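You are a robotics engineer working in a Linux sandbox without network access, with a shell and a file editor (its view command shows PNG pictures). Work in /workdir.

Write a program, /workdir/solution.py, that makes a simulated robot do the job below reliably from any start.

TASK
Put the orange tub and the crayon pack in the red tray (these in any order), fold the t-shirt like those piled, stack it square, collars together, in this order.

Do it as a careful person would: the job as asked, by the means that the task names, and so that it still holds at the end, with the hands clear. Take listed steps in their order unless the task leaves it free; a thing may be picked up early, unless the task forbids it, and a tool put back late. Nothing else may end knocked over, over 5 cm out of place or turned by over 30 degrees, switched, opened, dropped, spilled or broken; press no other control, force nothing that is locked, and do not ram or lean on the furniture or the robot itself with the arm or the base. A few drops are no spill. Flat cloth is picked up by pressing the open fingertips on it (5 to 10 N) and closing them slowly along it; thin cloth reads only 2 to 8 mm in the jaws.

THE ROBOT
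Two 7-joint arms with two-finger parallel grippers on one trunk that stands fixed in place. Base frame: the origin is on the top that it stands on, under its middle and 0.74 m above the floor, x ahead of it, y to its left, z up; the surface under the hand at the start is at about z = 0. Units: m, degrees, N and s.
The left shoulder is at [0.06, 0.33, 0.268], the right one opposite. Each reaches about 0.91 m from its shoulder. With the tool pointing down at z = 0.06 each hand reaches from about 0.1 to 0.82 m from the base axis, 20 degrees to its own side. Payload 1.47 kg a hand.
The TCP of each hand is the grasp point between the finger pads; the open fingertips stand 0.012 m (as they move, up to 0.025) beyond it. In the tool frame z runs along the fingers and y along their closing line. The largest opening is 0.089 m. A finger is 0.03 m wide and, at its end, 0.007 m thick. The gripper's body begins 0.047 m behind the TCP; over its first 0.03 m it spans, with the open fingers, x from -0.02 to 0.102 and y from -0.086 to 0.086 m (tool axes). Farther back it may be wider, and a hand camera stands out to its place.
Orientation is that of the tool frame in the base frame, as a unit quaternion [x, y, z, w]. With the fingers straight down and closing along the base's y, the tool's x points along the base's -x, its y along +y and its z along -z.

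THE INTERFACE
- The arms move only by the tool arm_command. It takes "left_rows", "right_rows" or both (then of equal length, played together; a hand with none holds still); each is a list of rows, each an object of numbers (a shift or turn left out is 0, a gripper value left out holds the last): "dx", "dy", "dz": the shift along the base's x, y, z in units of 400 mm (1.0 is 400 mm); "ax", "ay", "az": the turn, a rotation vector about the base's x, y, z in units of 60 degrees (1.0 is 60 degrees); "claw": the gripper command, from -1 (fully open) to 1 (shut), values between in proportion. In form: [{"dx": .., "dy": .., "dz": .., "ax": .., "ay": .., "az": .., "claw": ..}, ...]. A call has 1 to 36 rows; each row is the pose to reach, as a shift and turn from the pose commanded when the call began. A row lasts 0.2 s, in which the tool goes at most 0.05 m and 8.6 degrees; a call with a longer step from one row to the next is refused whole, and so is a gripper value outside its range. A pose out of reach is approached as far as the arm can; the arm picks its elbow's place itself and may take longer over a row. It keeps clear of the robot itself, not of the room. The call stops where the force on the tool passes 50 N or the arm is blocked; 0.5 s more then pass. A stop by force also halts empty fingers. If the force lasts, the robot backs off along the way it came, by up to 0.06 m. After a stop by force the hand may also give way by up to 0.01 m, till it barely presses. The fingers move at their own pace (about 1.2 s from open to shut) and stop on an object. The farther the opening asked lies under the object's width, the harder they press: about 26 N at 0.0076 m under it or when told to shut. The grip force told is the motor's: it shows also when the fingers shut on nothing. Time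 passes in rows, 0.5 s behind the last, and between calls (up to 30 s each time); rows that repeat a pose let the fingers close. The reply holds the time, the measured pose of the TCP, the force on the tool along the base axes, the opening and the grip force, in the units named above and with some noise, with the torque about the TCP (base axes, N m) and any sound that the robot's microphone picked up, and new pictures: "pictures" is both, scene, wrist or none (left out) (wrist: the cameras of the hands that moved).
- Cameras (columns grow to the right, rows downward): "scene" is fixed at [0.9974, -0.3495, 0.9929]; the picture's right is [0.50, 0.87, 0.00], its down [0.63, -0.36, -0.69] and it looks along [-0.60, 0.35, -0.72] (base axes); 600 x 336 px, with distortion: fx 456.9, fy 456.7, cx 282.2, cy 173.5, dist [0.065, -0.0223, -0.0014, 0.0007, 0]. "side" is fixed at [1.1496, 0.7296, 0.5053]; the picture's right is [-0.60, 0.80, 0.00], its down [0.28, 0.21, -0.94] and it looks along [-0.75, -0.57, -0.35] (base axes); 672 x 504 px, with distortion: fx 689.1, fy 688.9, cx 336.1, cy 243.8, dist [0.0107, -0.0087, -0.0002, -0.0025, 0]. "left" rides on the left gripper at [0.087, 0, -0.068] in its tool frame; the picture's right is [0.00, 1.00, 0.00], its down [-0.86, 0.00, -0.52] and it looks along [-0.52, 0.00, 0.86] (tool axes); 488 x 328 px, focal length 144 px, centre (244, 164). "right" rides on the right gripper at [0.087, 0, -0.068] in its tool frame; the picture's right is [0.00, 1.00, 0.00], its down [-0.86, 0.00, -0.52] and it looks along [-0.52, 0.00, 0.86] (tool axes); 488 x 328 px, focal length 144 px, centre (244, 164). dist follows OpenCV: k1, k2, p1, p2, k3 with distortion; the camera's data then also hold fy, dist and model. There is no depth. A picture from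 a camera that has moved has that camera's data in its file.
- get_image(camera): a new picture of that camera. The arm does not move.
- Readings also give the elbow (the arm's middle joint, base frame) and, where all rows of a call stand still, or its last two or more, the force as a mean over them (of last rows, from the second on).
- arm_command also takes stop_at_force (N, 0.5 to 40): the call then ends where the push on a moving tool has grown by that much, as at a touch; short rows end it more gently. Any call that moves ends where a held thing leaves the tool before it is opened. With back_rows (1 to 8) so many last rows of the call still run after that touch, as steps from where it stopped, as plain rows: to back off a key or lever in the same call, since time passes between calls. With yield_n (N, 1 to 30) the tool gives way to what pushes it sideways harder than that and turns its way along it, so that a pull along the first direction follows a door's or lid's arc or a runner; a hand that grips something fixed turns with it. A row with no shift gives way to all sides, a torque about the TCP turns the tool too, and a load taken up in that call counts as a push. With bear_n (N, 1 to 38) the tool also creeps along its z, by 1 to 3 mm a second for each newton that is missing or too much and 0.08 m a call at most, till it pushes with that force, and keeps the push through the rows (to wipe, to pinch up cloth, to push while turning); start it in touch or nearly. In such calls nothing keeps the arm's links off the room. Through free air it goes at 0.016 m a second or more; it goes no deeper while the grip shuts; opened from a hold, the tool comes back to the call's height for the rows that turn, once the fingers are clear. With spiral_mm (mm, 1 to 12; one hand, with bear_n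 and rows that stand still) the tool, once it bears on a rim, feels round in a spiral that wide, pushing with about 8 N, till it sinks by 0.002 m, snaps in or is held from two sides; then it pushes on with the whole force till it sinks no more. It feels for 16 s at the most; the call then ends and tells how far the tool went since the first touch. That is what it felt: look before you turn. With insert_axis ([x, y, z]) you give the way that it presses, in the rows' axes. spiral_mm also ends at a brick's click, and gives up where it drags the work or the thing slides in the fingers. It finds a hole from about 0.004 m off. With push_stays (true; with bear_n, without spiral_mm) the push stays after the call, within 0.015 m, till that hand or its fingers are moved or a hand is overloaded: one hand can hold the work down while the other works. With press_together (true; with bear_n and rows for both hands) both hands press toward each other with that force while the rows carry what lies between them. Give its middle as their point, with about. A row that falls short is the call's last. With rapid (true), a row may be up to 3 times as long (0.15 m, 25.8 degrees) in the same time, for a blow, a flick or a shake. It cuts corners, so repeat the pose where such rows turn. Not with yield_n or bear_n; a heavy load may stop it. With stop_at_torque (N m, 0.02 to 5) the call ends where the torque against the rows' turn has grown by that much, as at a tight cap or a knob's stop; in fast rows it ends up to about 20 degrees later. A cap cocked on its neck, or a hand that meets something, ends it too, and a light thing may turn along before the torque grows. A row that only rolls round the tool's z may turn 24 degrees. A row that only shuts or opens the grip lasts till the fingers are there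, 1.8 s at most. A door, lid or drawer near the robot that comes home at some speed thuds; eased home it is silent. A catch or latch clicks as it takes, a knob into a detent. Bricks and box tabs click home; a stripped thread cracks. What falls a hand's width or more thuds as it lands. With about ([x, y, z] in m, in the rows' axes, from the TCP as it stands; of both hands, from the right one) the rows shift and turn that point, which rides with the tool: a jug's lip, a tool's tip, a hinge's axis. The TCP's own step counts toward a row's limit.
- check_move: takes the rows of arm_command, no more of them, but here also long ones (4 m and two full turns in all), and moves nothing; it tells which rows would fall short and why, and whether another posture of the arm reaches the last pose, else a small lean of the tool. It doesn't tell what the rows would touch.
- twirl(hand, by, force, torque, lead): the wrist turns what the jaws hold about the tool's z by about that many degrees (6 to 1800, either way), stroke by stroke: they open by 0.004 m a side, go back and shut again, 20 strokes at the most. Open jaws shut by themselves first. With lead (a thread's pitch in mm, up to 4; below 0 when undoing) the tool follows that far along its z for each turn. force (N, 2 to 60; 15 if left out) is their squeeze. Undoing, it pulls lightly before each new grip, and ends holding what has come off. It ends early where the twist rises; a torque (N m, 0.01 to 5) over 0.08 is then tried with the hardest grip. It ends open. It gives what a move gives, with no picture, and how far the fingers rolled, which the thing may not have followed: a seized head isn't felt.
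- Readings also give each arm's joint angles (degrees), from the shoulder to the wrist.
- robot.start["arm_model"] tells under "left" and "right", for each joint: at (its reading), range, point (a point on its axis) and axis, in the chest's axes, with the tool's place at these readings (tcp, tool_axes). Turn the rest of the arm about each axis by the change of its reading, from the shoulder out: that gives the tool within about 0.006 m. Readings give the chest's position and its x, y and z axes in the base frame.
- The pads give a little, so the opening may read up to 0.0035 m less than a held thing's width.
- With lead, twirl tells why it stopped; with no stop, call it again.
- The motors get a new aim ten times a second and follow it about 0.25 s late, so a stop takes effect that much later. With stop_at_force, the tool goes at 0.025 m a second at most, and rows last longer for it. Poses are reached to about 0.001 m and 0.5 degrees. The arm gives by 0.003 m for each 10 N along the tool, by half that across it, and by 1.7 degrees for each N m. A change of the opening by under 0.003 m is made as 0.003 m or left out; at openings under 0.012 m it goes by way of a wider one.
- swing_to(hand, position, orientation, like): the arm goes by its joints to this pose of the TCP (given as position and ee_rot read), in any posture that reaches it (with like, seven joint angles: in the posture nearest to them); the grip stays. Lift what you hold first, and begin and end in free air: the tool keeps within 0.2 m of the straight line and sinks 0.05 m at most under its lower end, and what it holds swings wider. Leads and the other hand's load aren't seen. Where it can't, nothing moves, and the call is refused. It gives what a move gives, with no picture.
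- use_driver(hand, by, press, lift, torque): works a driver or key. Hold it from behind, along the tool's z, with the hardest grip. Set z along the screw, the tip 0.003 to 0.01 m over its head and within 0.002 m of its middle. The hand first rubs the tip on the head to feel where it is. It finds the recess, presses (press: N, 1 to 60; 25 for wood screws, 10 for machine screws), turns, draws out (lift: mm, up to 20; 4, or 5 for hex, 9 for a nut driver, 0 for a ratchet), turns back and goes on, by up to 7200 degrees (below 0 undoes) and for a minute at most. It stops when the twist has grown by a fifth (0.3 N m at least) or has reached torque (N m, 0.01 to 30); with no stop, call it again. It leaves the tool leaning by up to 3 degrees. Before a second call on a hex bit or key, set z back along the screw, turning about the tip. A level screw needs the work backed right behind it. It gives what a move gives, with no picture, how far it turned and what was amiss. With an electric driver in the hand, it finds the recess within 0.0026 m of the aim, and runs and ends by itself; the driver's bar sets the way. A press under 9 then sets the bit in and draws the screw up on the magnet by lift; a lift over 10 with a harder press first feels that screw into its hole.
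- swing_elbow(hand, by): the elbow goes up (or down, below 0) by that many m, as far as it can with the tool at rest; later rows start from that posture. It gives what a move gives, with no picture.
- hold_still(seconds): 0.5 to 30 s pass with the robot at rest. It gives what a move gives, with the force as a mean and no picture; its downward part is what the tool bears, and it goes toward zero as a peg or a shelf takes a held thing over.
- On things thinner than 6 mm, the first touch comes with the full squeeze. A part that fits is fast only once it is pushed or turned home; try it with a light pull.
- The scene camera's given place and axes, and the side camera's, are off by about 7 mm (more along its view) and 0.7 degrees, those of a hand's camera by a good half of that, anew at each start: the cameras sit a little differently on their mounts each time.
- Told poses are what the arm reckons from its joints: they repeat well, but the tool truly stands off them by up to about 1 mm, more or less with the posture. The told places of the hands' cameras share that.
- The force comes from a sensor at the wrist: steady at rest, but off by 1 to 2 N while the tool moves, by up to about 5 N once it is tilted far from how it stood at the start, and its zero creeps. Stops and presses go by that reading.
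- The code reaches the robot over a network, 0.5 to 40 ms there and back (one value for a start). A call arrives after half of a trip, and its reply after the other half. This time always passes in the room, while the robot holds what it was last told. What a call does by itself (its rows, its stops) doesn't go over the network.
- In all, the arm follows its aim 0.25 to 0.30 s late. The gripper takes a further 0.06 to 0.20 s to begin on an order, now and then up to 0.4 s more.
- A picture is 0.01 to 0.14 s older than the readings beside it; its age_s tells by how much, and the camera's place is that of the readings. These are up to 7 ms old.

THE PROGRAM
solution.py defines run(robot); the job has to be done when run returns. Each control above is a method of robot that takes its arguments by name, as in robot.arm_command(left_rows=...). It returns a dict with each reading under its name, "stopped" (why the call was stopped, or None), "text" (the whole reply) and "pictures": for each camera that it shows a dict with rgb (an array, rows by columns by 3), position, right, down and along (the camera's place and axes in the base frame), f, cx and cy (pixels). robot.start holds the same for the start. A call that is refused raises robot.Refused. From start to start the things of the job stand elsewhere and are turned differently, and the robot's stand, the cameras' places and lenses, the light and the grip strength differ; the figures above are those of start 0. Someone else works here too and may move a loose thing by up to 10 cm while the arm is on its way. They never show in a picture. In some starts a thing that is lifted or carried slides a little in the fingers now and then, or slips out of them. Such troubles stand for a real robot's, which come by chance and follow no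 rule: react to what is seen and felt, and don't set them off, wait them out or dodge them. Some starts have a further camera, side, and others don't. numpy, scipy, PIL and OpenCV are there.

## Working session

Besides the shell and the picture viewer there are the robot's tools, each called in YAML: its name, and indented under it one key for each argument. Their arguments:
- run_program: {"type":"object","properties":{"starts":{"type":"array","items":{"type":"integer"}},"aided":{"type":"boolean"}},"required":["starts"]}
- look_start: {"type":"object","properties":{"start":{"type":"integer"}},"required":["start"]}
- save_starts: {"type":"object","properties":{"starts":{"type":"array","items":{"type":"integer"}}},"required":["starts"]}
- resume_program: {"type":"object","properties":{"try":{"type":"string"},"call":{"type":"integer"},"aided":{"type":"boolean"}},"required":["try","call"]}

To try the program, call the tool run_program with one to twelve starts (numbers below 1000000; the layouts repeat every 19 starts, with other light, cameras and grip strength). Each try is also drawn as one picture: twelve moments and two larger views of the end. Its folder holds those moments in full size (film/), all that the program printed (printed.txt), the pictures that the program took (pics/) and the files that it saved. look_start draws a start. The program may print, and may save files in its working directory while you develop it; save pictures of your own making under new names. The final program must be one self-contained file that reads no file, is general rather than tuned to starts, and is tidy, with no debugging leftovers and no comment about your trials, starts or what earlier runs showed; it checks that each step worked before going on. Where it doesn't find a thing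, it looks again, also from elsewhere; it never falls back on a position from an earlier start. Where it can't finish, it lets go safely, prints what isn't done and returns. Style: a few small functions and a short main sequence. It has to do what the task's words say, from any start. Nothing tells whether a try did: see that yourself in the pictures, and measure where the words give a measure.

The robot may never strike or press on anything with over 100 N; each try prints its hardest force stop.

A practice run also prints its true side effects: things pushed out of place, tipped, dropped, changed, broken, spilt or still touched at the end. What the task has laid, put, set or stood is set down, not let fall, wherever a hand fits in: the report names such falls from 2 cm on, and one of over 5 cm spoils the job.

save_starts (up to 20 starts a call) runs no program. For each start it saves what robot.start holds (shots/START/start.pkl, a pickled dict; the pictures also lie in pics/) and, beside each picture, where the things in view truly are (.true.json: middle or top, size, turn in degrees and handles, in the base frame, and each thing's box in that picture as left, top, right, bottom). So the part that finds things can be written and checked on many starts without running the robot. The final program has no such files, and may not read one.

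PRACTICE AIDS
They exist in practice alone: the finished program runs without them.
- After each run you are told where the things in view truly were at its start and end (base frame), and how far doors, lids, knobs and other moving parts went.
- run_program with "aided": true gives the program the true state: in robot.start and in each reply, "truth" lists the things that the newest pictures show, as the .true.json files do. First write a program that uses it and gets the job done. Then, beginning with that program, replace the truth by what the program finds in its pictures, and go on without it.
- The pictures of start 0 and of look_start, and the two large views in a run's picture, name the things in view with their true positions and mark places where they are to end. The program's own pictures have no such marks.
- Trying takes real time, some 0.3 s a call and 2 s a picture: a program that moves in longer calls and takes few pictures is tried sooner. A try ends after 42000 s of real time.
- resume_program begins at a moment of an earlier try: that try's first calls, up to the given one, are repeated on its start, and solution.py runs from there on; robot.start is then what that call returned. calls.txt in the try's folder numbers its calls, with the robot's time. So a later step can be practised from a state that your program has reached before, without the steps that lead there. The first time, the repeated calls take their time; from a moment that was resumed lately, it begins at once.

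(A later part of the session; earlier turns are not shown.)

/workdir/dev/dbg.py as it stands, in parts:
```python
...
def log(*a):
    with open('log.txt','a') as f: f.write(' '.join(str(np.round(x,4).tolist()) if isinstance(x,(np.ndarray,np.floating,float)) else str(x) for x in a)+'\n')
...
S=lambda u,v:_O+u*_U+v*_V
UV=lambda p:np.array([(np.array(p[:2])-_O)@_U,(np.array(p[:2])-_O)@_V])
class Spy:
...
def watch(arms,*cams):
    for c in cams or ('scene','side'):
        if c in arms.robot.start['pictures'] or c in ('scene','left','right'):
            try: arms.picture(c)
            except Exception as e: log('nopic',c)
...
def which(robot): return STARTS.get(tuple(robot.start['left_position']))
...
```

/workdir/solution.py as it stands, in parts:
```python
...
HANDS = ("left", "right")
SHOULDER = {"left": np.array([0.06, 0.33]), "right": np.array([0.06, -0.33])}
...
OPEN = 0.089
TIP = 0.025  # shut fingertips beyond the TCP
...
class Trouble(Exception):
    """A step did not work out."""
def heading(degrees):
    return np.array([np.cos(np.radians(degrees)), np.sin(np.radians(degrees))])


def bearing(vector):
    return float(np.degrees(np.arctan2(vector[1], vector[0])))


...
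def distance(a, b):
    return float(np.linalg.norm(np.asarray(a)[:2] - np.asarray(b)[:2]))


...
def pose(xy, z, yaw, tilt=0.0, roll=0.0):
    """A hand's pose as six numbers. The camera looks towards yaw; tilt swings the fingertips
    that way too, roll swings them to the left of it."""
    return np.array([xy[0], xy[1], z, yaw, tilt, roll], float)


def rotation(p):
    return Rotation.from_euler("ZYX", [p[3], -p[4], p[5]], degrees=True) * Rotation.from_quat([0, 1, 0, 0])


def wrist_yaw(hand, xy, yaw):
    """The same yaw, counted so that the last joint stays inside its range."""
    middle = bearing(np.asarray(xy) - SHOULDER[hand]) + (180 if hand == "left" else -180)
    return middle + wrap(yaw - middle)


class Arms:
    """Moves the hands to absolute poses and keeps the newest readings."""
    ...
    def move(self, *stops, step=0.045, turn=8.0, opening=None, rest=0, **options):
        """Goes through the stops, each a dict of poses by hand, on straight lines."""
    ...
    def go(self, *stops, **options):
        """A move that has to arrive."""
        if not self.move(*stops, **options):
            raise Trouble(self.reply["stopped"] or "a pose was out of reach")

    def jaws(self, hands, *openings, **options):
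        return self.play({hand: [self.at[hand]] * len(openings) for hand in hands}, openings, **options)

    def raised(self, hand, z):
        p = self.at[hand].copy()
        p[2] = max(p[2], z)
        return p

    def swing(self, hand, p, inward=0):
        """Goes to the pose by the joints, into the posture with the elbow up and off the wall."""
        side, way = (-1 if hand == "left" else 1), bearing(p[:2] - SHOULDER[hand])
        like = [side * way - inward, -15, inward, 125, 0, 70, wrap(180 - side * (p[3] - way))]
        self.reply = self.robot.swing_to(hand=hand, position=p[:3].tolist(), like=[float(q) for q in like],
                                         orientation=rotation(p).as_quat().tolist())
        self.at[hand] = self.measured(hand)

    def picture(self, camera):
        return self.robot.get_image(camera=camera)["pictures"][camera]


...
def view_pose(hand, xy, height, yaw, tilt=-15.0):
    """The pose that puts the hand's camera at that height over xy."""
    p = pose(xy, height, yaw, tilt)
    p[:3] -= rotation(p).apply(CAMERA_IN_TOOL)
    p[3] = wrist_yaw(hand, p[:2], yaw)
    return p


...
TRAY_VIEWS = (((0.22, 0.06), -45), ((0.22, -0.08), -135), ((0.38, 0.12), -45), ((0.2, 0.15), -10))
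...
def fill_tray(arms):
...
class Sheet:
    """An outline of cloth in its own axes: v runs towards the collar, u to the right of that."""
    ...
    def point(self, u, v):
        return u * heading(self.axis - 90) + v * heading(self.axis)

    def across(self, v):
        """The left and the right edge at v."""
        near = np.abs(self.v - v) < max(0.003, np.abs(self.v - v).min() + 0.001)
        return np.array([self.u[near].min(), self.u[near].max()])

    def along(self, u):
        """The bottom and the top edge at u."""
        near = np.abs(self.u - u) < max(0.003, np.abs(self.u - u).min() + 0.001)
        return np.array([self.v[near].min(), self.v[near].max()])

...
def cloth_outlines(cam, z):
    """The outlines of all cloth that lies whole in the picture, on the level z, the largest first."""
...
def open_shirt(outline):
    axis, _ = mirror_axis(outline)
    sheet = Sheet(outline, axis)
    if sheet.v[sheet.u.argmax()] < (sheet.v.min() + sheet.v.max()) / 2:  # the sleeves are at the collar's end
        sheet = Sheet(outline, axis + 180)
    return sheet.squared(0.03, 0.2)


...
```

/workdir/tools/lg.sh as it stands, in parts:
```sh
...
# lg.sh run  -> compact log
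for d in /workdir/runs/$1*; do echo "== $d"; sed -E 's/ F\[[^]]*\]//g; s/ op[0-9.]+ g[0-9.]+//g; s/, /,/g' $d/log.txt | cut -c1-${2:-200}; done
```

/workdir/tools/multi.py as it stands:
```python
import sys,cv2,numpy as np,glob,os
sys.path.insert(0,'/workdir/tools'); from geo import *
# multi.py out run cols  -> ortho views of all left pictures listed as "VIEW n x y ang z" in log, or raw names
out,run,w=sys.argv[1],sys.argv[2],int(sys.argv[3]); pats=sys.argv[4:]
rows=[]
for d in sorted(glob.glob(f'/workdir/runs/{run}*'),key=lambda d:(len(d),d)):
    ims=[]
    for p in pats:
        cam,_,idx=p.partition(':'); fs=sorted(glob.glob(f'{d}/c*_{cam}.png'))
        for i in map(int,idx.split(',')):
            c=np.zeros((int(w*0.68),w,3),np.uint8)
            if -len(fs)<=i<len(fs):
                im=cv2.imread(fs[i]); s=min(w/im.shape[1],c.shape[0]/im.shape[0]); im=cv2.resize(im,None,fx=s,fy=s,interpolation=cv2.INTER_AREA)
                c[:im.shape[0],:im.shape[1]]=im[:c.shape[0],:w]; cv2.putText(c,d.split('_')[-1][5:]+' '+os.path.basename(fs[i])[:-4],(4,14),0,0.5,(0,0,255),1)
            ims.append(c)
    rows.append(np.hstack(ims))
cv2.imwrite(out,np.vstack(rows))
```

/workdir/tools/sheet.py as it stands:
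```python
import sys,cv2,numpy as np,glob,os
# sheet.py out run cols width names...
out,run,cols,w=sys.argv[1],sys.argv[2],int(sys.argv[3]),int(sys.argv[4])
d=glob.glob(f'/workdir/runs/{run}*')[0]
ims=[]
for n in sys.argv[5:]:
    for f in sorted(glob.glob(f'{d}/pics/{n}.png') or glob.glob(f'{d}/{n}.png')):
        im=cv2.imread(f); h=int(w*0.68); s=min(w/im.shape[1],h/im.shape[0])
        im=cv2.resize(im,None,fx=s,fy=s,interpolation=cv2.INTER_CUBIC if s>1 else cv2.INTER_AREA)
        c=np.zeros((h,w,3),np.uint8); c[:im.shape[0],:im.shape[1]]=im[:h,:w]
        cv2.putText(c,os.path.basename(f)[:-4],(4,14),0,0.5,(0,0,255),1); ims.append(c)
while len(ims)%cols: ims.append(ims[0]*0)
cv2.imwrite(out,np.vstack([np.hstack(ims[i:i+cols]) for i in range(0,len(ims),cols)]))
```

```bash
cd /workdir; cat > dev/lib.py <<'E'

DRY=False
def tipped(xy,z,yaw,tilt=0,roll=0):
    """pose whose lowest fingertip corner is at height z, and whose fingertip middle is over xy"""
    p=pose(xy,0,yaw,tilt,roll); r=rotation(p)
    p[:3]-=r.apply([0,0,TIP]); p[2]+=z+0.014*abs(np.sin(np.radians(tilt)))+(0.025 if DRY else 0)
    return p
WR={'left':(0.32,0.68),'right':(0.3,0.68)}
def leaning(hand,xy,z,yaw,level=False,tilt=0):
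    yaw=wrist_yaw(hand,xy,yaw); lo,hi=WR[hand]
    if level:
        def off(t):
            r=distance(xy-0.27*np.sin(np.radians(t))*heading(yaw),SHOULDER[hand]); return max(0,lo-0.02-r,r-hi-0.02)+1e-4*abs(t-tilt)
        return tipped(xy,z,yaw,min(range(-35,36,1),key=off))
    r=distance(xy,SHOULDER[hand]); lean=np.degrees(np.arcsin(np.clip((r-np.clip(r,lo,hi))/0.25,-.7,.7)))
    t,ro=lean*heading(bearing(xy-SHOULDER[hand])-yaw)
    return tipped(xy,z,yaw,t+tilt,ro)
def up(p,d): return p+[0,0,d,0,0,0]
PARK=pose((0.27,-0.25),0.25,-100)
def pinch(arms,poses,op,N=7):
    arms.swing('left',up(poses['left'],0.1),15)
    arms.go({'right':up(poses['right'],0.1)},opening=op)
    arms.go({h:up(p,0.02) for h,p in poses.items()},opening=op)
    arms.go(poses,step=0.02)
    if DRY: arms.jaws(list(poses),0); watch(arms)
    else: arms.jaws(list(poses),op,0,bear_n=N)
def look(arms,xy,yaw,height,z,tilt=-20):
    arms.go({h:arms.raised(h,0.14) for h in HANDS},opening=None)
    arms.go({'right':PARK},opening=OPEN)
    arms.go({'left':view_pose('left',xy,height,yaw,tilt)},opening=OPEN,rest=1)
    o=cloth_outlines(arms.picture('left'),z)
    return min(o,key=lambda o:distance(o.mean(0),xy)) if o else None
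def pile_truth(arms):
    T=arms.robot.truth['folded blue t-shirt']; return np.array(T['centre'][:2]),T['yaw']+90
if DRY:
    _play=Arms.play
    def _chunks(self,paths,openings,**o):
        if o: return _play(self,paths,openings,**o)
        for i in range(0,len(openings),5):
            if not _play(self,{h:p[i:i+5] for h,p in paths.items()},openings[i:i+5],**o): return False
            if len(paths)>1 and max(np.linalg.norm(self.reply[h+'_ft_force']) for h in HANDS)>8: raise Trouble('force')
        return True
    Arms.play=_chunks
E
cat > dev/e8.py <<'E'

def halve(arms,P):
    sh=open_shirt(look(arms,np.array((0.45,0.31)),315,0.46,0.004,-12))
    v=sh.v.max()-P['L']; l,r=sh.across(v); mid=(l+r)/2
    span=sh.along(mid+P['W']/2)[1]-v
    log('shirt',sh.axis,r-l,np.ptp(sh.u),np.ptp(sh.v),'span',span)
    g={'right':sh.point(l+0.018,v),'left':sh.point(r-0.018,v)}; half=(r-l)/2-0.018+0.004
    pinch(arms,{h:leaning(h,g[h],0.004,sh.axis+90,True) for h in HANDS},P['op1'])
    def at(c,z,a=135): return {h:leaning(h,c+(half if h=='left' else -half)*heading(a-90),z,a+90) for h in HANDS}
    c0=sh.point(mid,v); C=S(-0.34,-0.038)
    arms.go(at(c0,0.08,sh.axis),at(c0,0.33,sh.axis),at(S(-0.15,0.12),0.33),at(C+0.2*heading(135),0.31),step=P['step'],rest=2); watch(arms)
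    arms.go(at(C+0.205*heading(135),0.215),at(C+0.025*heading(135),0.02),at(C+0.008*heading(135),0.008),step=P['step'])
    arms.jaws(HANDS,0.02)
    arms.go(at(C+0.008*heading(135),0.06),step=0.03)
    return C,span,np.ptp(sh.u)

def slide(arms,c0,a0,c1,a1,top,N):
    y=wrist_yaw('left',c0,bearing((S(0.38,0.18))-SHOULDER['left'])+180+(a0-HOME_A))
    at=lambda c,a,z:tipped(c,z,y+a-a0,-22)
    arms.go({'left':up(at(c0,a0,top),0.06)},{'left':up(at(c0,a0,top),0.02)},opening=0.08)
    arms.move({'left':up(at(c0,a0,top),-0.03)},step=0.01,stop_at_force=2)
    arms.move({'left':arms.at['left']},rest=3,bear_n=N)
    p=at(c1,a1,top); p[2]=arms.at['left'][2]
    arms.move({'left':p},step=0.02,rest=1,bear_n=N)
    arms.go({'left':up(arms.at['left'],0.06)},step=0.03)

def side_under(arms,g0,a0,z0,g1,a1,side,H,P,back=None):
    yaw=lambda h,a:a+180*(h=='left')
    pinch(arms,{h:leaning(h,g0[h],z0,yaw(h,a0),True,8) for h in HANDS},P['op2'])
    out=side*heading(a1-90); top=0.042
    g1={h:g1[h]+(1 if h=='left' else -1)*P['ten']/2*heading(a1) for h in HANDS}
    def at(b,z): return {h:leaning(h,g1[h]-out*b,top+z,yaw(h,a1),False,8) for h in HANDS}
    if back:
        mid={h:leaning(h,g0[h]-0.05*out,H,yaw(h,a0),False,8) for h in HANDS}
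        arms.go(mid,at(back,H),step=P['step'],rest=2); watch(arms)
        arms.go(at(back,back),at(0.12,0.12),at(0.025,0.02),at(0.008,0.01),step=P['step'])
    else:
        arms.go(at(H,H),step=P['step'],rest=1); watch(arms)
        arms.go(at(0.03,0.025),at(0.008,0.012),step=P['step'])
    arms.jaws(HANDS,0.028)
    arms.go(at(0.008,0.07),step=0.03)

def job(arms,P):
    global HOME_A
    arms.swing('left',view_pose('left',(0.66,0.5),0.33,215,-30),15); watch(arms,'left')
    home,HOME_A=pile_truth(arms)
    arms.swing('right',view_pose('right',TRAY_VIEWS[0][0],0.36,-45))
    if not DRY: fill_tray(arms)
    arms.go({'right':arms.raised('right',0.15)},{'right':PARK})
    arms.swing('left',view_pose('left',(0.45,0.31),0.46,315,-12),15)
    C,span,wide=halve(arms,P); W=P['W']
    o=look(arms,C+0.1*heading(135),315,0.36,0.006,-22); watch(arms)
    if DRY: sh=Sheet(np.array([C]),135); mid=sh.u[0]; v=sh.v[0]
    else:
        sh=Sheet(o,135); us=C@heading(45)+np.linspace(-0.12,0.12,13); k=np.polyfit(us,[sh.along(u)[0] for u in us],1)
        sh=Sheet(o,135+np.degrees(np.arctan(k[0]))); c=C@heading(sh.axis-90)
        v=np.mean([sh.along(c+u)[0] for u in (-0.1,0,0.1)]); mid=sh.across(v+0.025).mean()
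        log('after1',sh.axis,UV(sh.point(mid,v)),np.ptp(sh.across(v+0.025)),[np.round(sh.along(mid+u)-v,3).tolist() for u in (-0.15,-0.09,-0.05,0,0.05,0.09,0.15)],sh.u.max()-mid)
    a=float(np.clip(HOME_A,110,122)); work=S(0.02,0.125)
    arms.swing('left',up(tipped(home,0.15,195,-22),0),15)
    if not DRY:
        slide(arms,home,HOME_A,work,a,0.042,8)
        look(arms,work,a+90,0.3,0.042,-28); work,a=pile_truth(arms); log('work',UV(work),a)
    pt=lambda u,v:work+u*heading(a-90)+v*heading(a)
    vb=-0.1145+0.02; L=span-0.018-0.02
    g0={'right':sh.point(mid+W/2,v+0.02),'left':sh.point(mid+W/2,v+0.02+L)}
    off=P['off']
    side_under(arms,g0,sh.axis,0.008,{'right':pt(W/2+off,vb),'left':pt(W/2+off,vb+L)},a,1,wide/2+W/2,P,0.27)
    look(arms,work,a+90,0.36,0.042,-28); watch(arms)
    g0={'right':pt(-W/2+off,vb),'left':pt(-W/2+off,vb+L)}
    side_under(arms,g0,a,0.042+0.012,{'right':pt(-W/2,vb),'left':pt(-W/2,vb+L)},a,-1,wide/2-W/2,P)
    look(arms,work,a+90,0.3,0.05,-28); watch(arms); work,a=pile_truth(arms); log('work',UV(work),a)
    if DRY: return
    slide(arms,work,a,home,HOME_A,0.06,P['N'])
    look(arms,home-0.04*heading(20),HOME_A+90,0.3,0.05,-32); watch(arms); log('home',home,HOME_A,pile_truth(arms))

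BASE=dict(W=0.18,L=0.229,op1=0.028,op2=0.032,ten=0.008,step=0.035,off=0.018,N=6)
VAR={13:{},3:dict(op2=0.04,N=4),4:dict(W=0.186,off=0.024,L=0.235),7:dict(op2=0.04,W=0.186,off=0.028,N=8),6:dict(L=0.225,step=0.025),1:dict(op2=0.028,off=0.014,W=0.175)}
def run(robot):
    P=dict(BASE,**VAR.get(which(robot),{})); log(P)
    arms=Arms(Spy(robot))
    try: job(arms,P)
    except Trouble as e: log('TROUBLE',e)
E
cat > tools/mk.sh <<'E'
#!/bin/bash
cd /workdir; cat dev/p[0-8]_*.py dev/dbg.py dev/lib.py dev/$1.py > solution.py; [ "$2" = dry ] && sed -i 's/^DRY=False/DRY=True/' solution.py; python3 -c "import ast;ast.parse(open('solution.py').read())"; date
E
tools/mk.sh e8 dry
```

```text
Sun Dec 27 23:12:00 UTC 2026
```

run_program:
  starts: [13]
  aided: true

```text
start 13: the program ran to its end; ended at 147 s after 120 calls; force stops 0; side effects: none; picture: runs/012_start13/film.png
truly, at the start (base frame, m): orange tub middle [0.197, -0.147, 0.021], turned 19.0 degrees; odds tray top [0.156, 0.085, 0.004], turned 135.0 degrees; crayon pack middle [0.304, -0.073, 0.011], turned -173.0 degrees; blue t-shirt middle [0.446, 0.309, 0.002], its own corners (two of the hem, then the upper outer ends) [[0.491, 0.028, 0.002], [0.727, 0.262, 0.002], [0.544, 0.568, 0.003], [0.186, 0.213, 0.003]], the middle of its top edge [0.303, 0.453, 0.002], 100% lying open; folded blue t-shirt middle [0.788, 0.498, 0.031], turned 50.0 degrees; folded blue t-shirt middle [0.781, 0.511, 0.01], turned 47.0 degrees
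truly, at the end (base frame, m): orange tub middle [0.197, -0.147, 0.021], turned 19.0 degrees; odds tray top [0.156, 0.085, 0.004], turned 135.0 degrees; crayon pack middle [0.304, -0.073, 0.011], turned -173.0 degrees; blue t-shirt middle [0.446, 0.309, 0.002], its own corners (two of the hem, then the upper outer ends) [[0.491, 0.028, 0.002], [0.727, 0.262, 0.002], [0.544, 0.568, 0.003], [0.186, 0.213, 0.003]], the middle of its top edge [0.303, 0.453, 0.002], 100% lying open; folded blue t-shirt middle [0.788, 0.498, 0.031], turned 50.0 degrees; red tray middle [0.156, 0.085, 0.015], turned 135.0 degrees; folded blue t-shirt middle [0.781, 0.511, 0.01], turned 47.0 degrees
```

```bash
cd /workdir; d=runs/012_start13; tail -n 4 $d/log.txt | cut -c1-300; cat $d/printed.txt | tail; grep -o 'eL\[[^]]*\]' $d/log.txt | sed 's/.*, //; s/\]//' | sort -n | tail -3; rm -f out/a.png; python3 tools/sheet.py out/a.png 012_start13 4 440 'c*scene' 'c*side'
```

```text
[118] get_image left
[119] get_image scene
[120] get_image side
work [0.3592, 0.1153] 140.0
0.62
0.62
0.62
```

View /workdir/out/a.png

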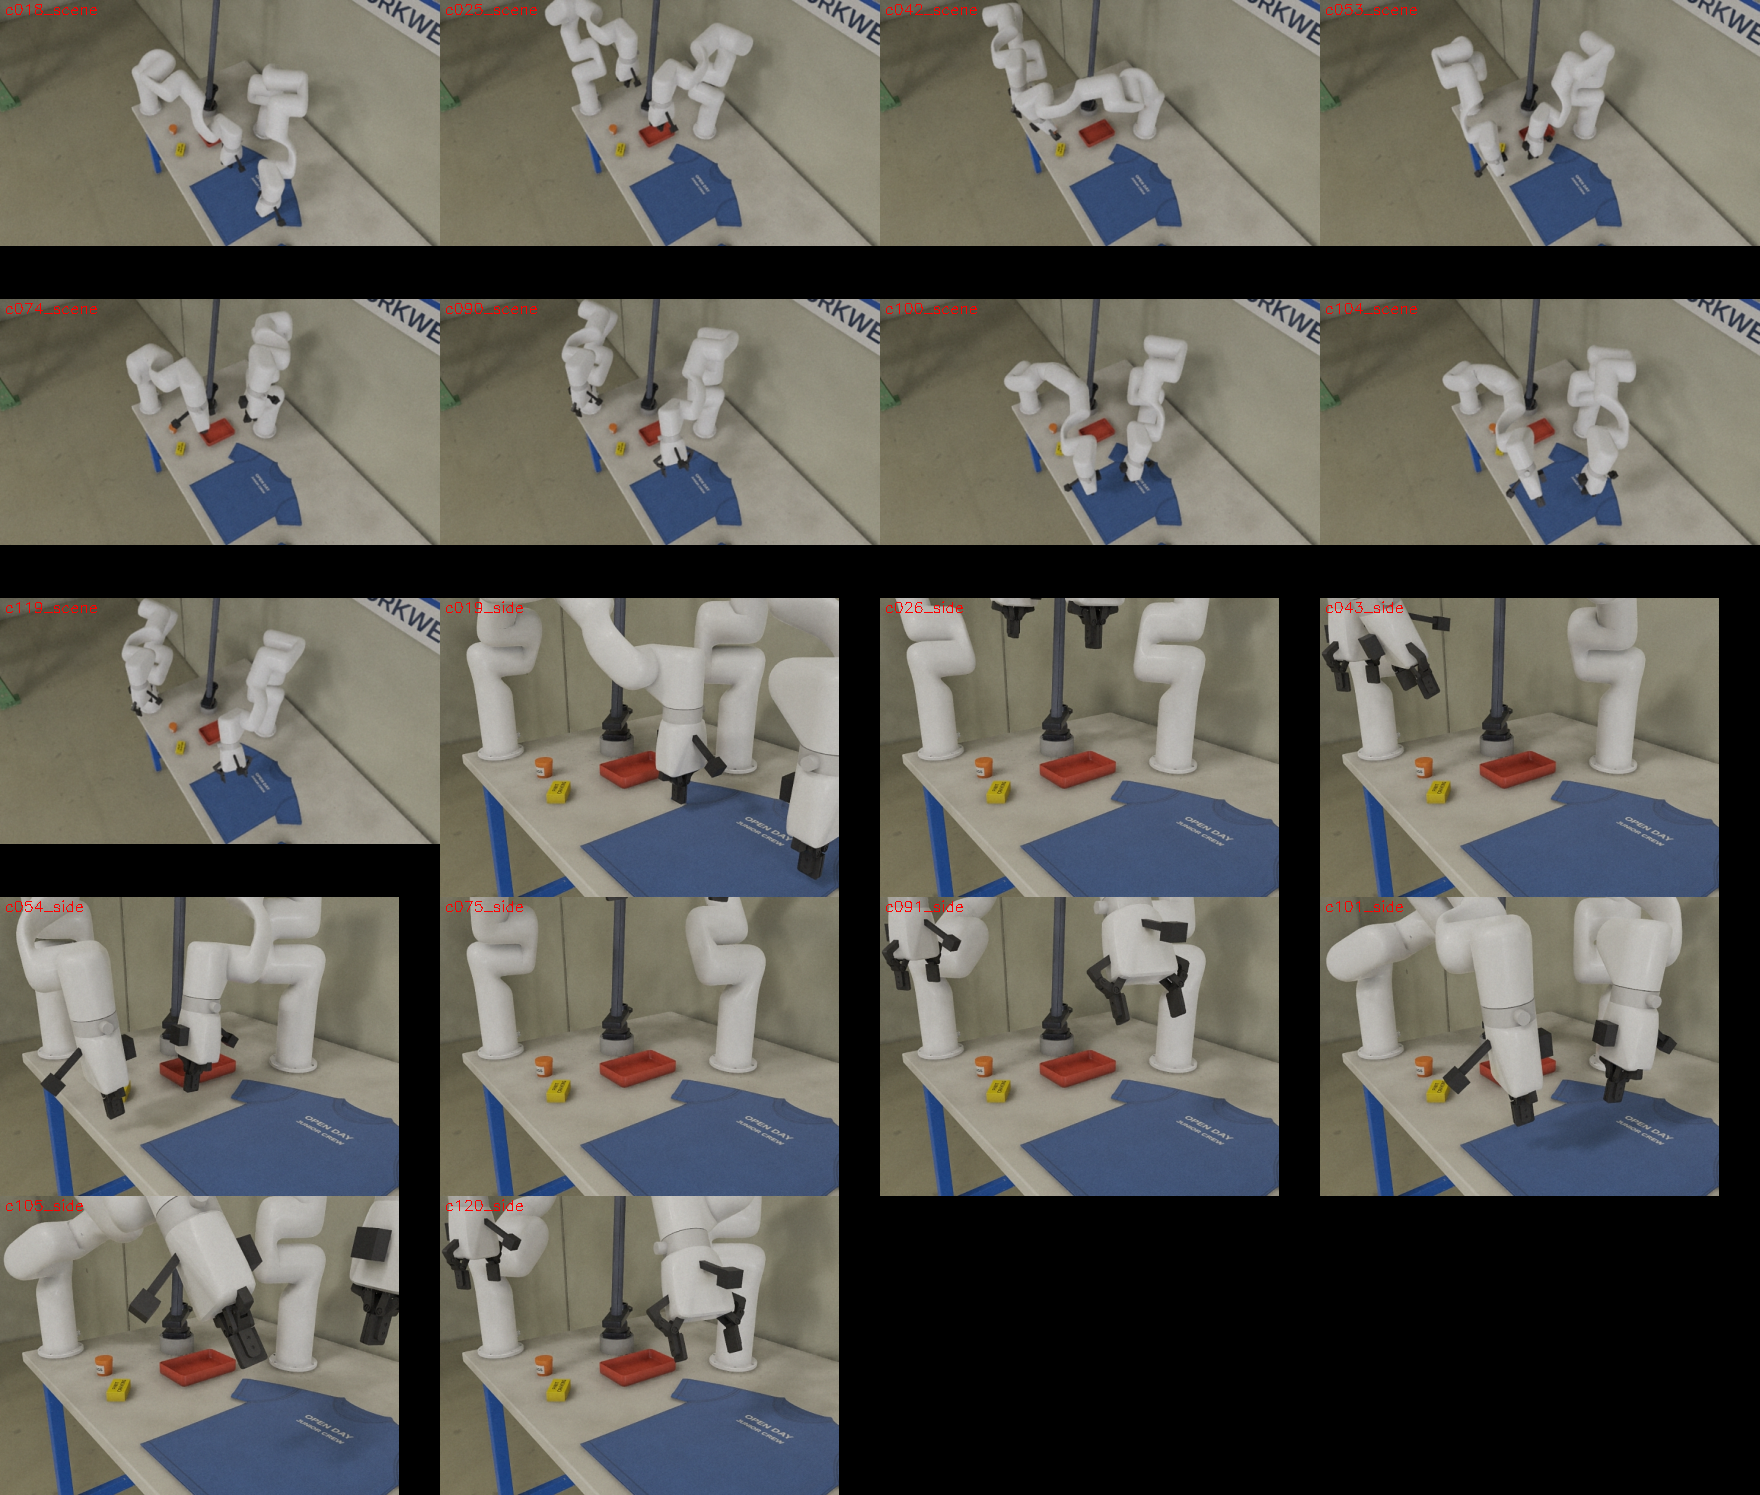

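```bash
cd /workdir; grep -E 'eL\[[^]]*, 0\.(59|6)' runs/012_start13/log.txt | sed -E 's/ F\[[^]]*\]//g; s/ op[0-9.]+ g[0-9.]+//g; s/, /,/g' | cut -c1-150
```

```text
[61] t=78.7 4s L uv[-0.287,0.166] z0.3207 R uv[-0.287,-0.013] z0.321 eL[-0.3,0.6] q[37,-27,11,127,-2,78,-96] 
[62] t=80.2 4s L uv[-0.293,0.167] z0.3586 R uv[-0.293,-0.011] z0.3587 eL[-0.27,0.62] q[46,-30,3,125,-3,79,-134] 
[63] t=81.8 3s L uv[-0.298,0.169] z0.3958 R uv[-0.298,-0.011] z0.3956 eL[-0.25,0.62] q[56,-31,-5,120,-3,83,-172] 
[64] t=83.4 4s L uv[-0.278,0.177] z0.4008 R uv[-0.282,-0.002] z0.4006 eL[-0.27,0.62] q[46,-31,2,118,-4,86,-137] 
[65] t=84.9 4s L uv[-0.257,0.186] z0.405 R uv[-0.267,0.007] z0.4055 eL[-0.29,0.61] q[36,-29,7,115,-3,91,-103] 
[66] t=86.5 4s L uv[-0.237,0.194] z0.4104 R uv[-0.25,0.014] z0.4106 eL[-0.31,0.59] q[27,-26,11,111,-2,97,-69] 
```

```bash
cd /workdir; python3 - <<'E'
s=open('dev/lib.py').read()
s=s.replace('''def look(arms,xy,yaw,height,z,tilt=-20):
    arms.go({h:arms.raised(h,0.14) for h in HANDS},opening=None)
    arms.go({'right':PARK},opening=OPEN)
    arms.go({'left':view_pose('left',xy,height,yaw,tilt)},opening=OPEN,rest=1)
    o=cloth_outlines(arms.picture('left'),z)
''','''def look(arms,xy,yaw,height,z,tilt=-20,hand='left'):
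    arms.go({h:arms.raised(h,0.14) for h in HANDS},opening=None)
    arms.go({'right':PARK} if hand=='left' else {'left':pose(S(0.1,0.22),0.2,200)},opening=OPEN)
    arms.go({hand:view_pose(hand,xy,height,yaw,tilt)},opening=OPEN,rest=1)
    o=cloth_outlines(arms.picture(hand),z)
''')
open('dev/lib.py','w').write(s)
s=open('dev/e8.py').read()
s=s.replace("yaw=lambda h,a:a+180*(h=='left')","yaw=lambda h,a:a; TL={'left':-12,'right':12}")
s=s.replace("True,8)","True,TL[h])").replace("False,8)","False,TL[h])")
s=s.replace("o=look(arms,C+0.1*heading(135),315,0.36,0.006,-22); watch(arms)","o=look(arms,C+0.11*heading(135),-45,0.4,0.006,-20,'right'); watch(arms); arms.go({'right':PARK})")
open('dev/e8.py','w').write(s)
E
tools/mk.sh e8
```

```text
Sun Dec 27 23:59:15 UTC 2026
```

run_program:
  starts: [13,3,4,7,6,1]
  aided: true

```text
start 13: the program ran to its end; ended at 95 s after 59 calls; force stops 0; side effects: crew pile was pushed out of place; picture: runs/013_start13/film.png
truly, at the start (base frame, m): orange tub middle [0.197, -0.147, 0.021], turned 19.0 degrees; odds tray top [0.156, 0.085, 0.004], turned 135.0 degrees; crayon pack middle [0.304, -0.073, 0.011], turned -173.0 degrees; blue t-shirt middle [0.446, 0.309, 0.002], its own corners (two of the hem, then the upper outer ends) [[0.491, 0.028, 0.002], [0.727, 0.262, 0.002], [0.544, 0.568, 0.003], [0.186, 0.213, 0.003]], the middle of its top edge [0.303, 0.453, 0.002], 100% lying open; folded blue t-shirt middle [0.788, 0.498, 0.031], turned 50.0 degrees; folded blue t-shirt middle [0.781, 0.511, 0.01], turned 47.0 degrees
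truly, at the end (base frame, m): orange tub middle [0.122, 0.116, 0.025], turned 17.0 degrees; odds tray top [0.156, 0.086, 0.004], turned 135.0 degrees; crayon pack middle [0.177, 0.057, 0.015], turned 134.0 degrees; blue t-shirt middle [0.337, -0.036, 0.007], its own corners (two of the hem, then the upper outer ends) [[0.153, -0.088, 0.002], [0.39, 0.141, 0.003], [0.463, 0.105, 0.001], [0.205, -0.168, 0.001]], the middle of its top edge [0.256, 0.043, 0.003], 52% lying open; folded blue t-shirt middle [0.553, 0.272, 0.031], turned 31.0 degrees; folded blue t-shirt middle [0.558, 0.287, 0.01], turned 29.0 degrees; red tray middle [0.156, 0.086, 0.015], turned 135.0 degrees

start 3: the program ran to its end; ended at 93 s after 59 calls; force stops 0; side effects: crew pile was pushed out of place; picture: runs/013_start3/film.png
truly, at the start (base frame, m): orange tub middle [0.316, 0.031, 0.021], turned -147.0 degrees; odds tray top [0.156, 0.085, 0.004], turned 135.0 degrees; crayon pack middle [0.261, -0.139, 0.011], turned 136.0 degrees; blue t-shirt middle [0.419, 0.307, 0.002], its own corners (two of the hem, then the upper outer ends) [[0.454, 0.023, 0.002], [0.699, 0.249, 0.002], [0.527, 0.562, 0.002], [0.156, 0.22, 0.003]], the middle of its top edge [0.282, 0.456, 0.002], 100% lying open; folded blue t-shirt middle [0.773, 0.546, 0.031], turned 24.0 degrees; red tray middle [0.156, 0.085, 0.015], turned 135.0 degrees
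truly, at the end (base frame, m): orange tub middle [0.119, 0.122, 0.025], turned -147.0 degrees; odds tray top [0.156, 0.086, 0.004], turned 135.0 degrees; crayon pack middle [0.18, 0.06, 0.015], turned 135.0 degrees; blue t-shirt middle [0.33, -0.045, 0.007], its own corners (two of the hem, then the upper outer ends) [[0.145, -0.095, 0.002], [0.37, 0.123, 0.002], [0.46, 0.1, 0.001], [0.197, -0.172, 0.001]], the middle of its top edge [0.252, 0.034, 0.006], 52% lying open; folded blue t-shirt middle [0.553, 0.272, 0.031], turned 26.0 degrees; folded blue t-shirt middle [0.556, 0.284, 0.01], turned 24.0 degrees; red tray middle [0.156, 0.086, 0.015], turned 135.0 degrees

start 4: the program ran to its end; ended at 101 s after 63 calls; force stops 0; side effects: crew pile was pushed out of place; picture: runs/013_start4/film.png
truly, at the start (base frame, m): orange tub middle [0.258, -0.052, 0.021], turned 13.0 degrees; odds tray top [0.156, 0.085, 0.004], turned 135.0 degrees; crayon pack middle [0.137, -0.093, 0.011], turned 145.0 degrees; blue t-shirt middle [0.42, 0.321, 0.002], its own corners (two of the hem, then the upper outer ends) [[0.474, 0.041, 0.002], [0.702, 0.283, 0.002], [0.51, 0.583, 0.003], [0.163, 0.216, 0.003]], the middle of its top edge [0.272, 0.46, 0.002], 100% lying open; red tray middle [0.156, 0.085, 0.015], turned 135.0 degrees
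truly, at the end (base frame, m): orange tub middle [0.127, 0.118, 0.025], turned 14.0 degrees; odds tray top [0.156, 0.086, 0.004], turned 135.0 degrees; crayon pack middle [0.179, 0.064, 0.015], turned 135.0 degrees; blue t-shirt middle [0.334, -0.039, 0.007], its own corners (two of the hem, then the upper outer ends) [[0.161, -0.103, 0.002], [0.389, 0.136, 0.002], [0.459, 0.117, 0.001], [0.182, -0.185, 0.001]], the middle of its top edge [0.25, 0.04, 0.002], 54% lying open; folded blue t-shirt middle [0.549, 0.27, 0.03], turned 32.0 degrees; folded blue t-shirt middle [0.553, 0.285, 0.01], turned 30.0 degrees; red tray middle [0.156, 0.086, 0.015], turned 135.0 degrees

start 7: the program ran to its end; ended at 95 s after 59 calls; force stops 0; side effects: crew pile was pushed out of place; picture: runs/013_start7/film.png
truly, at the start (base frame, m): orange tub middle [0.294, -0.102, 0.021], turned -87.0 degrees; odds tray top [0.156, 0.085, 0.004], turned 135.0 degrees; crayon pack middle [0.355, -0.007, 0.011], turned 173.0 degrees; blue t-shirt middle [0.428, 0.323, 0.002], its own corners (two of the hem, then the upper outer ends) [[0.471, 0.041, 0.002], [0.709, 0.274, 0.002], [0.528, 0.582, 0.003], [0.167, 0.229, 0.003]], the middle of its top edge [0.286, 0.468, 0.002], 100% lying open; folded blue t-shirt middle [0.787, 0.503, 0.031], turned 45.0 degrees; folded blue t-shirt middle [0.786, 0.517, 0.01], turned 42.0 degrees
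truly, at the end (base frame, m): orange tub middle [0.123, 0.115, 0.025], turned -88.0 degrees; odds tray top [0.156, 0.085, 0.004], turned 135.0 degrees; crayon pack middle [0.182, 0.054, 0.015], turned 135.0 degrees; blue t-shirt middle [0.341, -0.035, 0.007], its own corners (two of the hem, then the upper outer ends) [[0.158, -0.083, 0.002], [0.395, 0.144, 0.005], [0.468, 0.106, 0.001], [0.209, -0.161, 0.001]], the middle of its top edge [0.266, 0.047, 0.005], 53% lying open; folded blue t-shirt middle [0.555, 0.271, 0.031], turned 33.0 degrees; folded blue t-shirt middle [0.559, 0.286, 0.01], turned 30.0 degrees; red tray middle [0.156, 0.085, 0.015], turned 135.0 degrees

start 6: the program ran to its end; ended at 100 s after 63 calls; force stops 0; side effects: crew pile was pushed out of place; picture: runs/013_start6/film.png
truly, at the start (base frame, m): orange tub middle [0.282, 0.012, 0.021], turned 17.0 degrees; odds tray top [0.156, 0.085, 0.004], turned 135.0 degrees; crayon pack middle [0.42, 0.053, 0.011], turned -31.0 degrees; blue t-shirt middle [0.452, 0.326, 0.002], its own corners (two of the hem, then the upper outer ends) [[0.498, 0.045, 0.002], [0.733, 0.28, 0.002], [0.549, 0.586, 0.003], [0.192, 0.229, 0.003]], the middle of its top edge [0.308, 0.47, 0.002], 100% lying open; folded blue t-shirt middle [0.721, 0.635, 0.031], turned 46.0 degrees; folded blue t-shirt middle [0.719, 0.648, 0.01], turned 43.0 degrees; red tray middle [0.156, 0.085, 0.015], turned 135.0 degrees
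truly, at the end (base frame, m): orange tub middle [0.125, 0.115, 0.025], turned 18.0 degrees; odds tray top [0.156, 0.086, 0.004], turned 135.0 degrees; crayon pack middle [0.181, 0.056, 0.015], turned -44.0 degrees; blue t-shirt middle [0.334, -0.034, 0.007], its own corners (two of the hem, then the upper outer ends) [[0.163, -0.086, 0.008], [0.383, 0.143, 0.002], [0.459, 0.105, 0.001], [0.2, -0.17, 0.001]], the middle of its top edge [0.248, 0.039, 0.007], 53% lying open; folded blue t-shirt middle [0.549, 0.27, 0.03], turned 31.0 degrees; folded blue t-shirt middle [0.552, 0.284, 0.01], turned 29.0 degrees; red tray middle [0.156, 0.086, 0.015], turned 135.0 degrees

start 1: the program ran to its end; ended at 102 s after 59 calls; force stops 0; side effects: crew pile was pushed out of place; picture: runs/013_start1/film.png
truly, at the start (base frame, m): orange tub middle [0.369, 0.062, 0.021], turned -66.0 degrees; odds tray top [0.156, 0.085, 0.004], turned 135.0 degrees; crayon pack middle [0.093, -0.078, 0.011], turned -64.0 degrees; blue t-shirt middle [0.452, 0.326, 0.002], its own corners (two of the hem, then the upper outer ends) [[0.498, 0.045, 0.002], [0.733, 0.28, 0.002], [0.549, 0.586, 0.003], [0.192, 0.229, 0.003]], the middle of its top edge [0.308, 0.47, 0.002], 100% lying open; folded blue t-shirt middle [0.787, 0.526, 0.031], turned 15.0 degrees; folded blue t-shirt middle [0.79, 0.534, 0.01], turned 12.0 degrees
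truly, at the end (base frame, m): orange tub middle [0.123, 0.121, 0.025], turned -67.0 degrees; odds tray top [0.156, 0.086, 0.004], turned 135.0 degrees; crayon pack middle [0.177, 0.064, 0.015], turned -45.0 degrees; blue t-shirt middle [0.336, -0.041, 0.008], its own corners (two of the hem, then the upper outer ends) [[0.161, -0.098, 0.002], [0.396, 0.131, 0.002], [0.463, 0.115, 0.001], [0.182, -0.17, 0.001]], the middle of its top edge [0.26, 0.04, 0.002], 50% lying open; folded blue t-shirt middle [0.55, 0.27, 0.03], turned 21.0 degrees; folded blue t-shirt middle [0.552, 0.279, 0.01], turned 18.0 degrees; red tray middle [0.156, 0.086, 0.015], turned 135.0 degrees
```

```bash
cd /workdir; for d in runs/013*; do echo == $d; grep -vE '^\[|^   found' $d/log.txt | cut -c1-260; done; rm -f out/a.png; python3 tools/multi.py out/a.png 013 390 right:-1 left:2,3,4,5
```

```text
== runs/013_start1
{'W': 0.175, 'L': 0.229, 'op1': 0.028, 'op2': 0.028, 'ten': 0.008, 'step': 0.035, 'off': 0.014, 'N': 6}
shirt 135.0286 0.3207 0.5024 0.4347 span 0.2126
after1 134.5037 [-0.3427, -0.0364] 0.3372 [[-0.003, 0.183], [0.0, 0.2], [0.0, 0.217], [0.001, 0.204], [0.001, 0.212], [-0.001, 0.199], [-0.001, 0.186]] 0.2216
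TROUBLE stopped in row 3 (left hand): the held thing left the tool; the commanded pose is now the measured one
== runs/013_start13
{'W': 0.18, 'L': 0.229, 'op1': 0.028, 'op2': 0.032, 'ten': 0.008, 'step': 0.035, 'off': 0.018, 'N': 6}
shirt 134.5827 0.3257 0.5101 0.442 span 0.2113
after1 135.238 [-0.3422, -0.0381] 0.3319 [[0.003, 0.198], [0.0, 0.207], [0.0, 0.223], [0.0, 0.212], [-0.0, 0.223], [-0.0, 0.21], [0.003, 0.187]] 0.2155
TROUBLE stopped in row 2 (left hand): the held thing left the tool; the commanded pose is now the measured one
== runs/013_start3
{'W': 0.18, 'L': 0.229, 'op1': 0.028, 'op2': 0.04, 'ten': 0.008, 'step': 0.035, 'off': 0.018, 'N': 4}
shirt 132.3859 0.3279 0.5128 0.446 span 0.2093
after1 135.1649 [-0.3496, -0.0464] 0.3392 [[0.002, 0.2], [0.001, 0.209], [-0.002, 0.228], [-0.002, 0.213], [0.001, 0.223], [0.001, 0.21], [0.0, 0.199]] 0.2178
TROUBLE stopped in row 3 (left hand): the held thing left the tool; the commanded pose is now the measured one
== runs/013_start4
{'W': 0.186, 'L': 0.235, 'op1': 0.028, 'op2': 0.032, 'ten': 0.008, 'step': 0.035, 'off': 0.024, 'N': 6}
shirt 136.5089 0.3223 0.5068 0.4407 span 0.2147
after1 136.4453 [-0.3367, -0.0391] 0.3296 [[0.002, 0.189], [-0.002, 0.204], [0.0, 0.224], [-0.001, 0.212], [-0.002, 0.227], [-0.0, 0.207], [0.004, 0.192]] 0.2125
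TROUBLE stopped in row 2 (left hand): the held thing left the tool; the commanded pose is now the measured one
== runs/013_start6
{'W': 0.18, 'L': 0.225, 'op1': 0.028, 'op2': 0.032, 'ten': 0.008, 'step': 0.025, 'off': 0.018, 'N': 6}
shirt 134.8316 0.3286 0.5133 0.4453 span 0.2075
after1 135.6568 [-0.3391, -0.0377] 0.3267 [[0.005, 0.191], [-0.002, 0.207], [-0.002, 0.218], [-0.002, 0.213], [-0.001, 0.224], [-0.002, 0.207], [0.003, 0.197]] 0.2236
TROUBLE stopped in row 2 (left hand): the held thing left the tool; the commanded pose is now the measured one
== runs/013_start7
{'W': 0.186, 'L': 0.229, 'op1': 0.028, 'op2': 0.04, 'ten': 0.008, 'step': 0.035, 'off': 0.028, 'N': 8}
shirt 134.2556 0.3267 0.5129 0.4462 span 0.2101
after1 135.631 [-0.3362, -0.0508] 0.3286 [[0.003, 0.196], [0.001, 0.206], [0.001, 0.221], [-0.003, 0.208], [-0.001, 0.215], [-0.001, 0.195], [0.004, 0.189]] 0.213
TROUBLE stopped in row 3 (left hand): the held thing left the tool; the commanded pose is now the measured one
```

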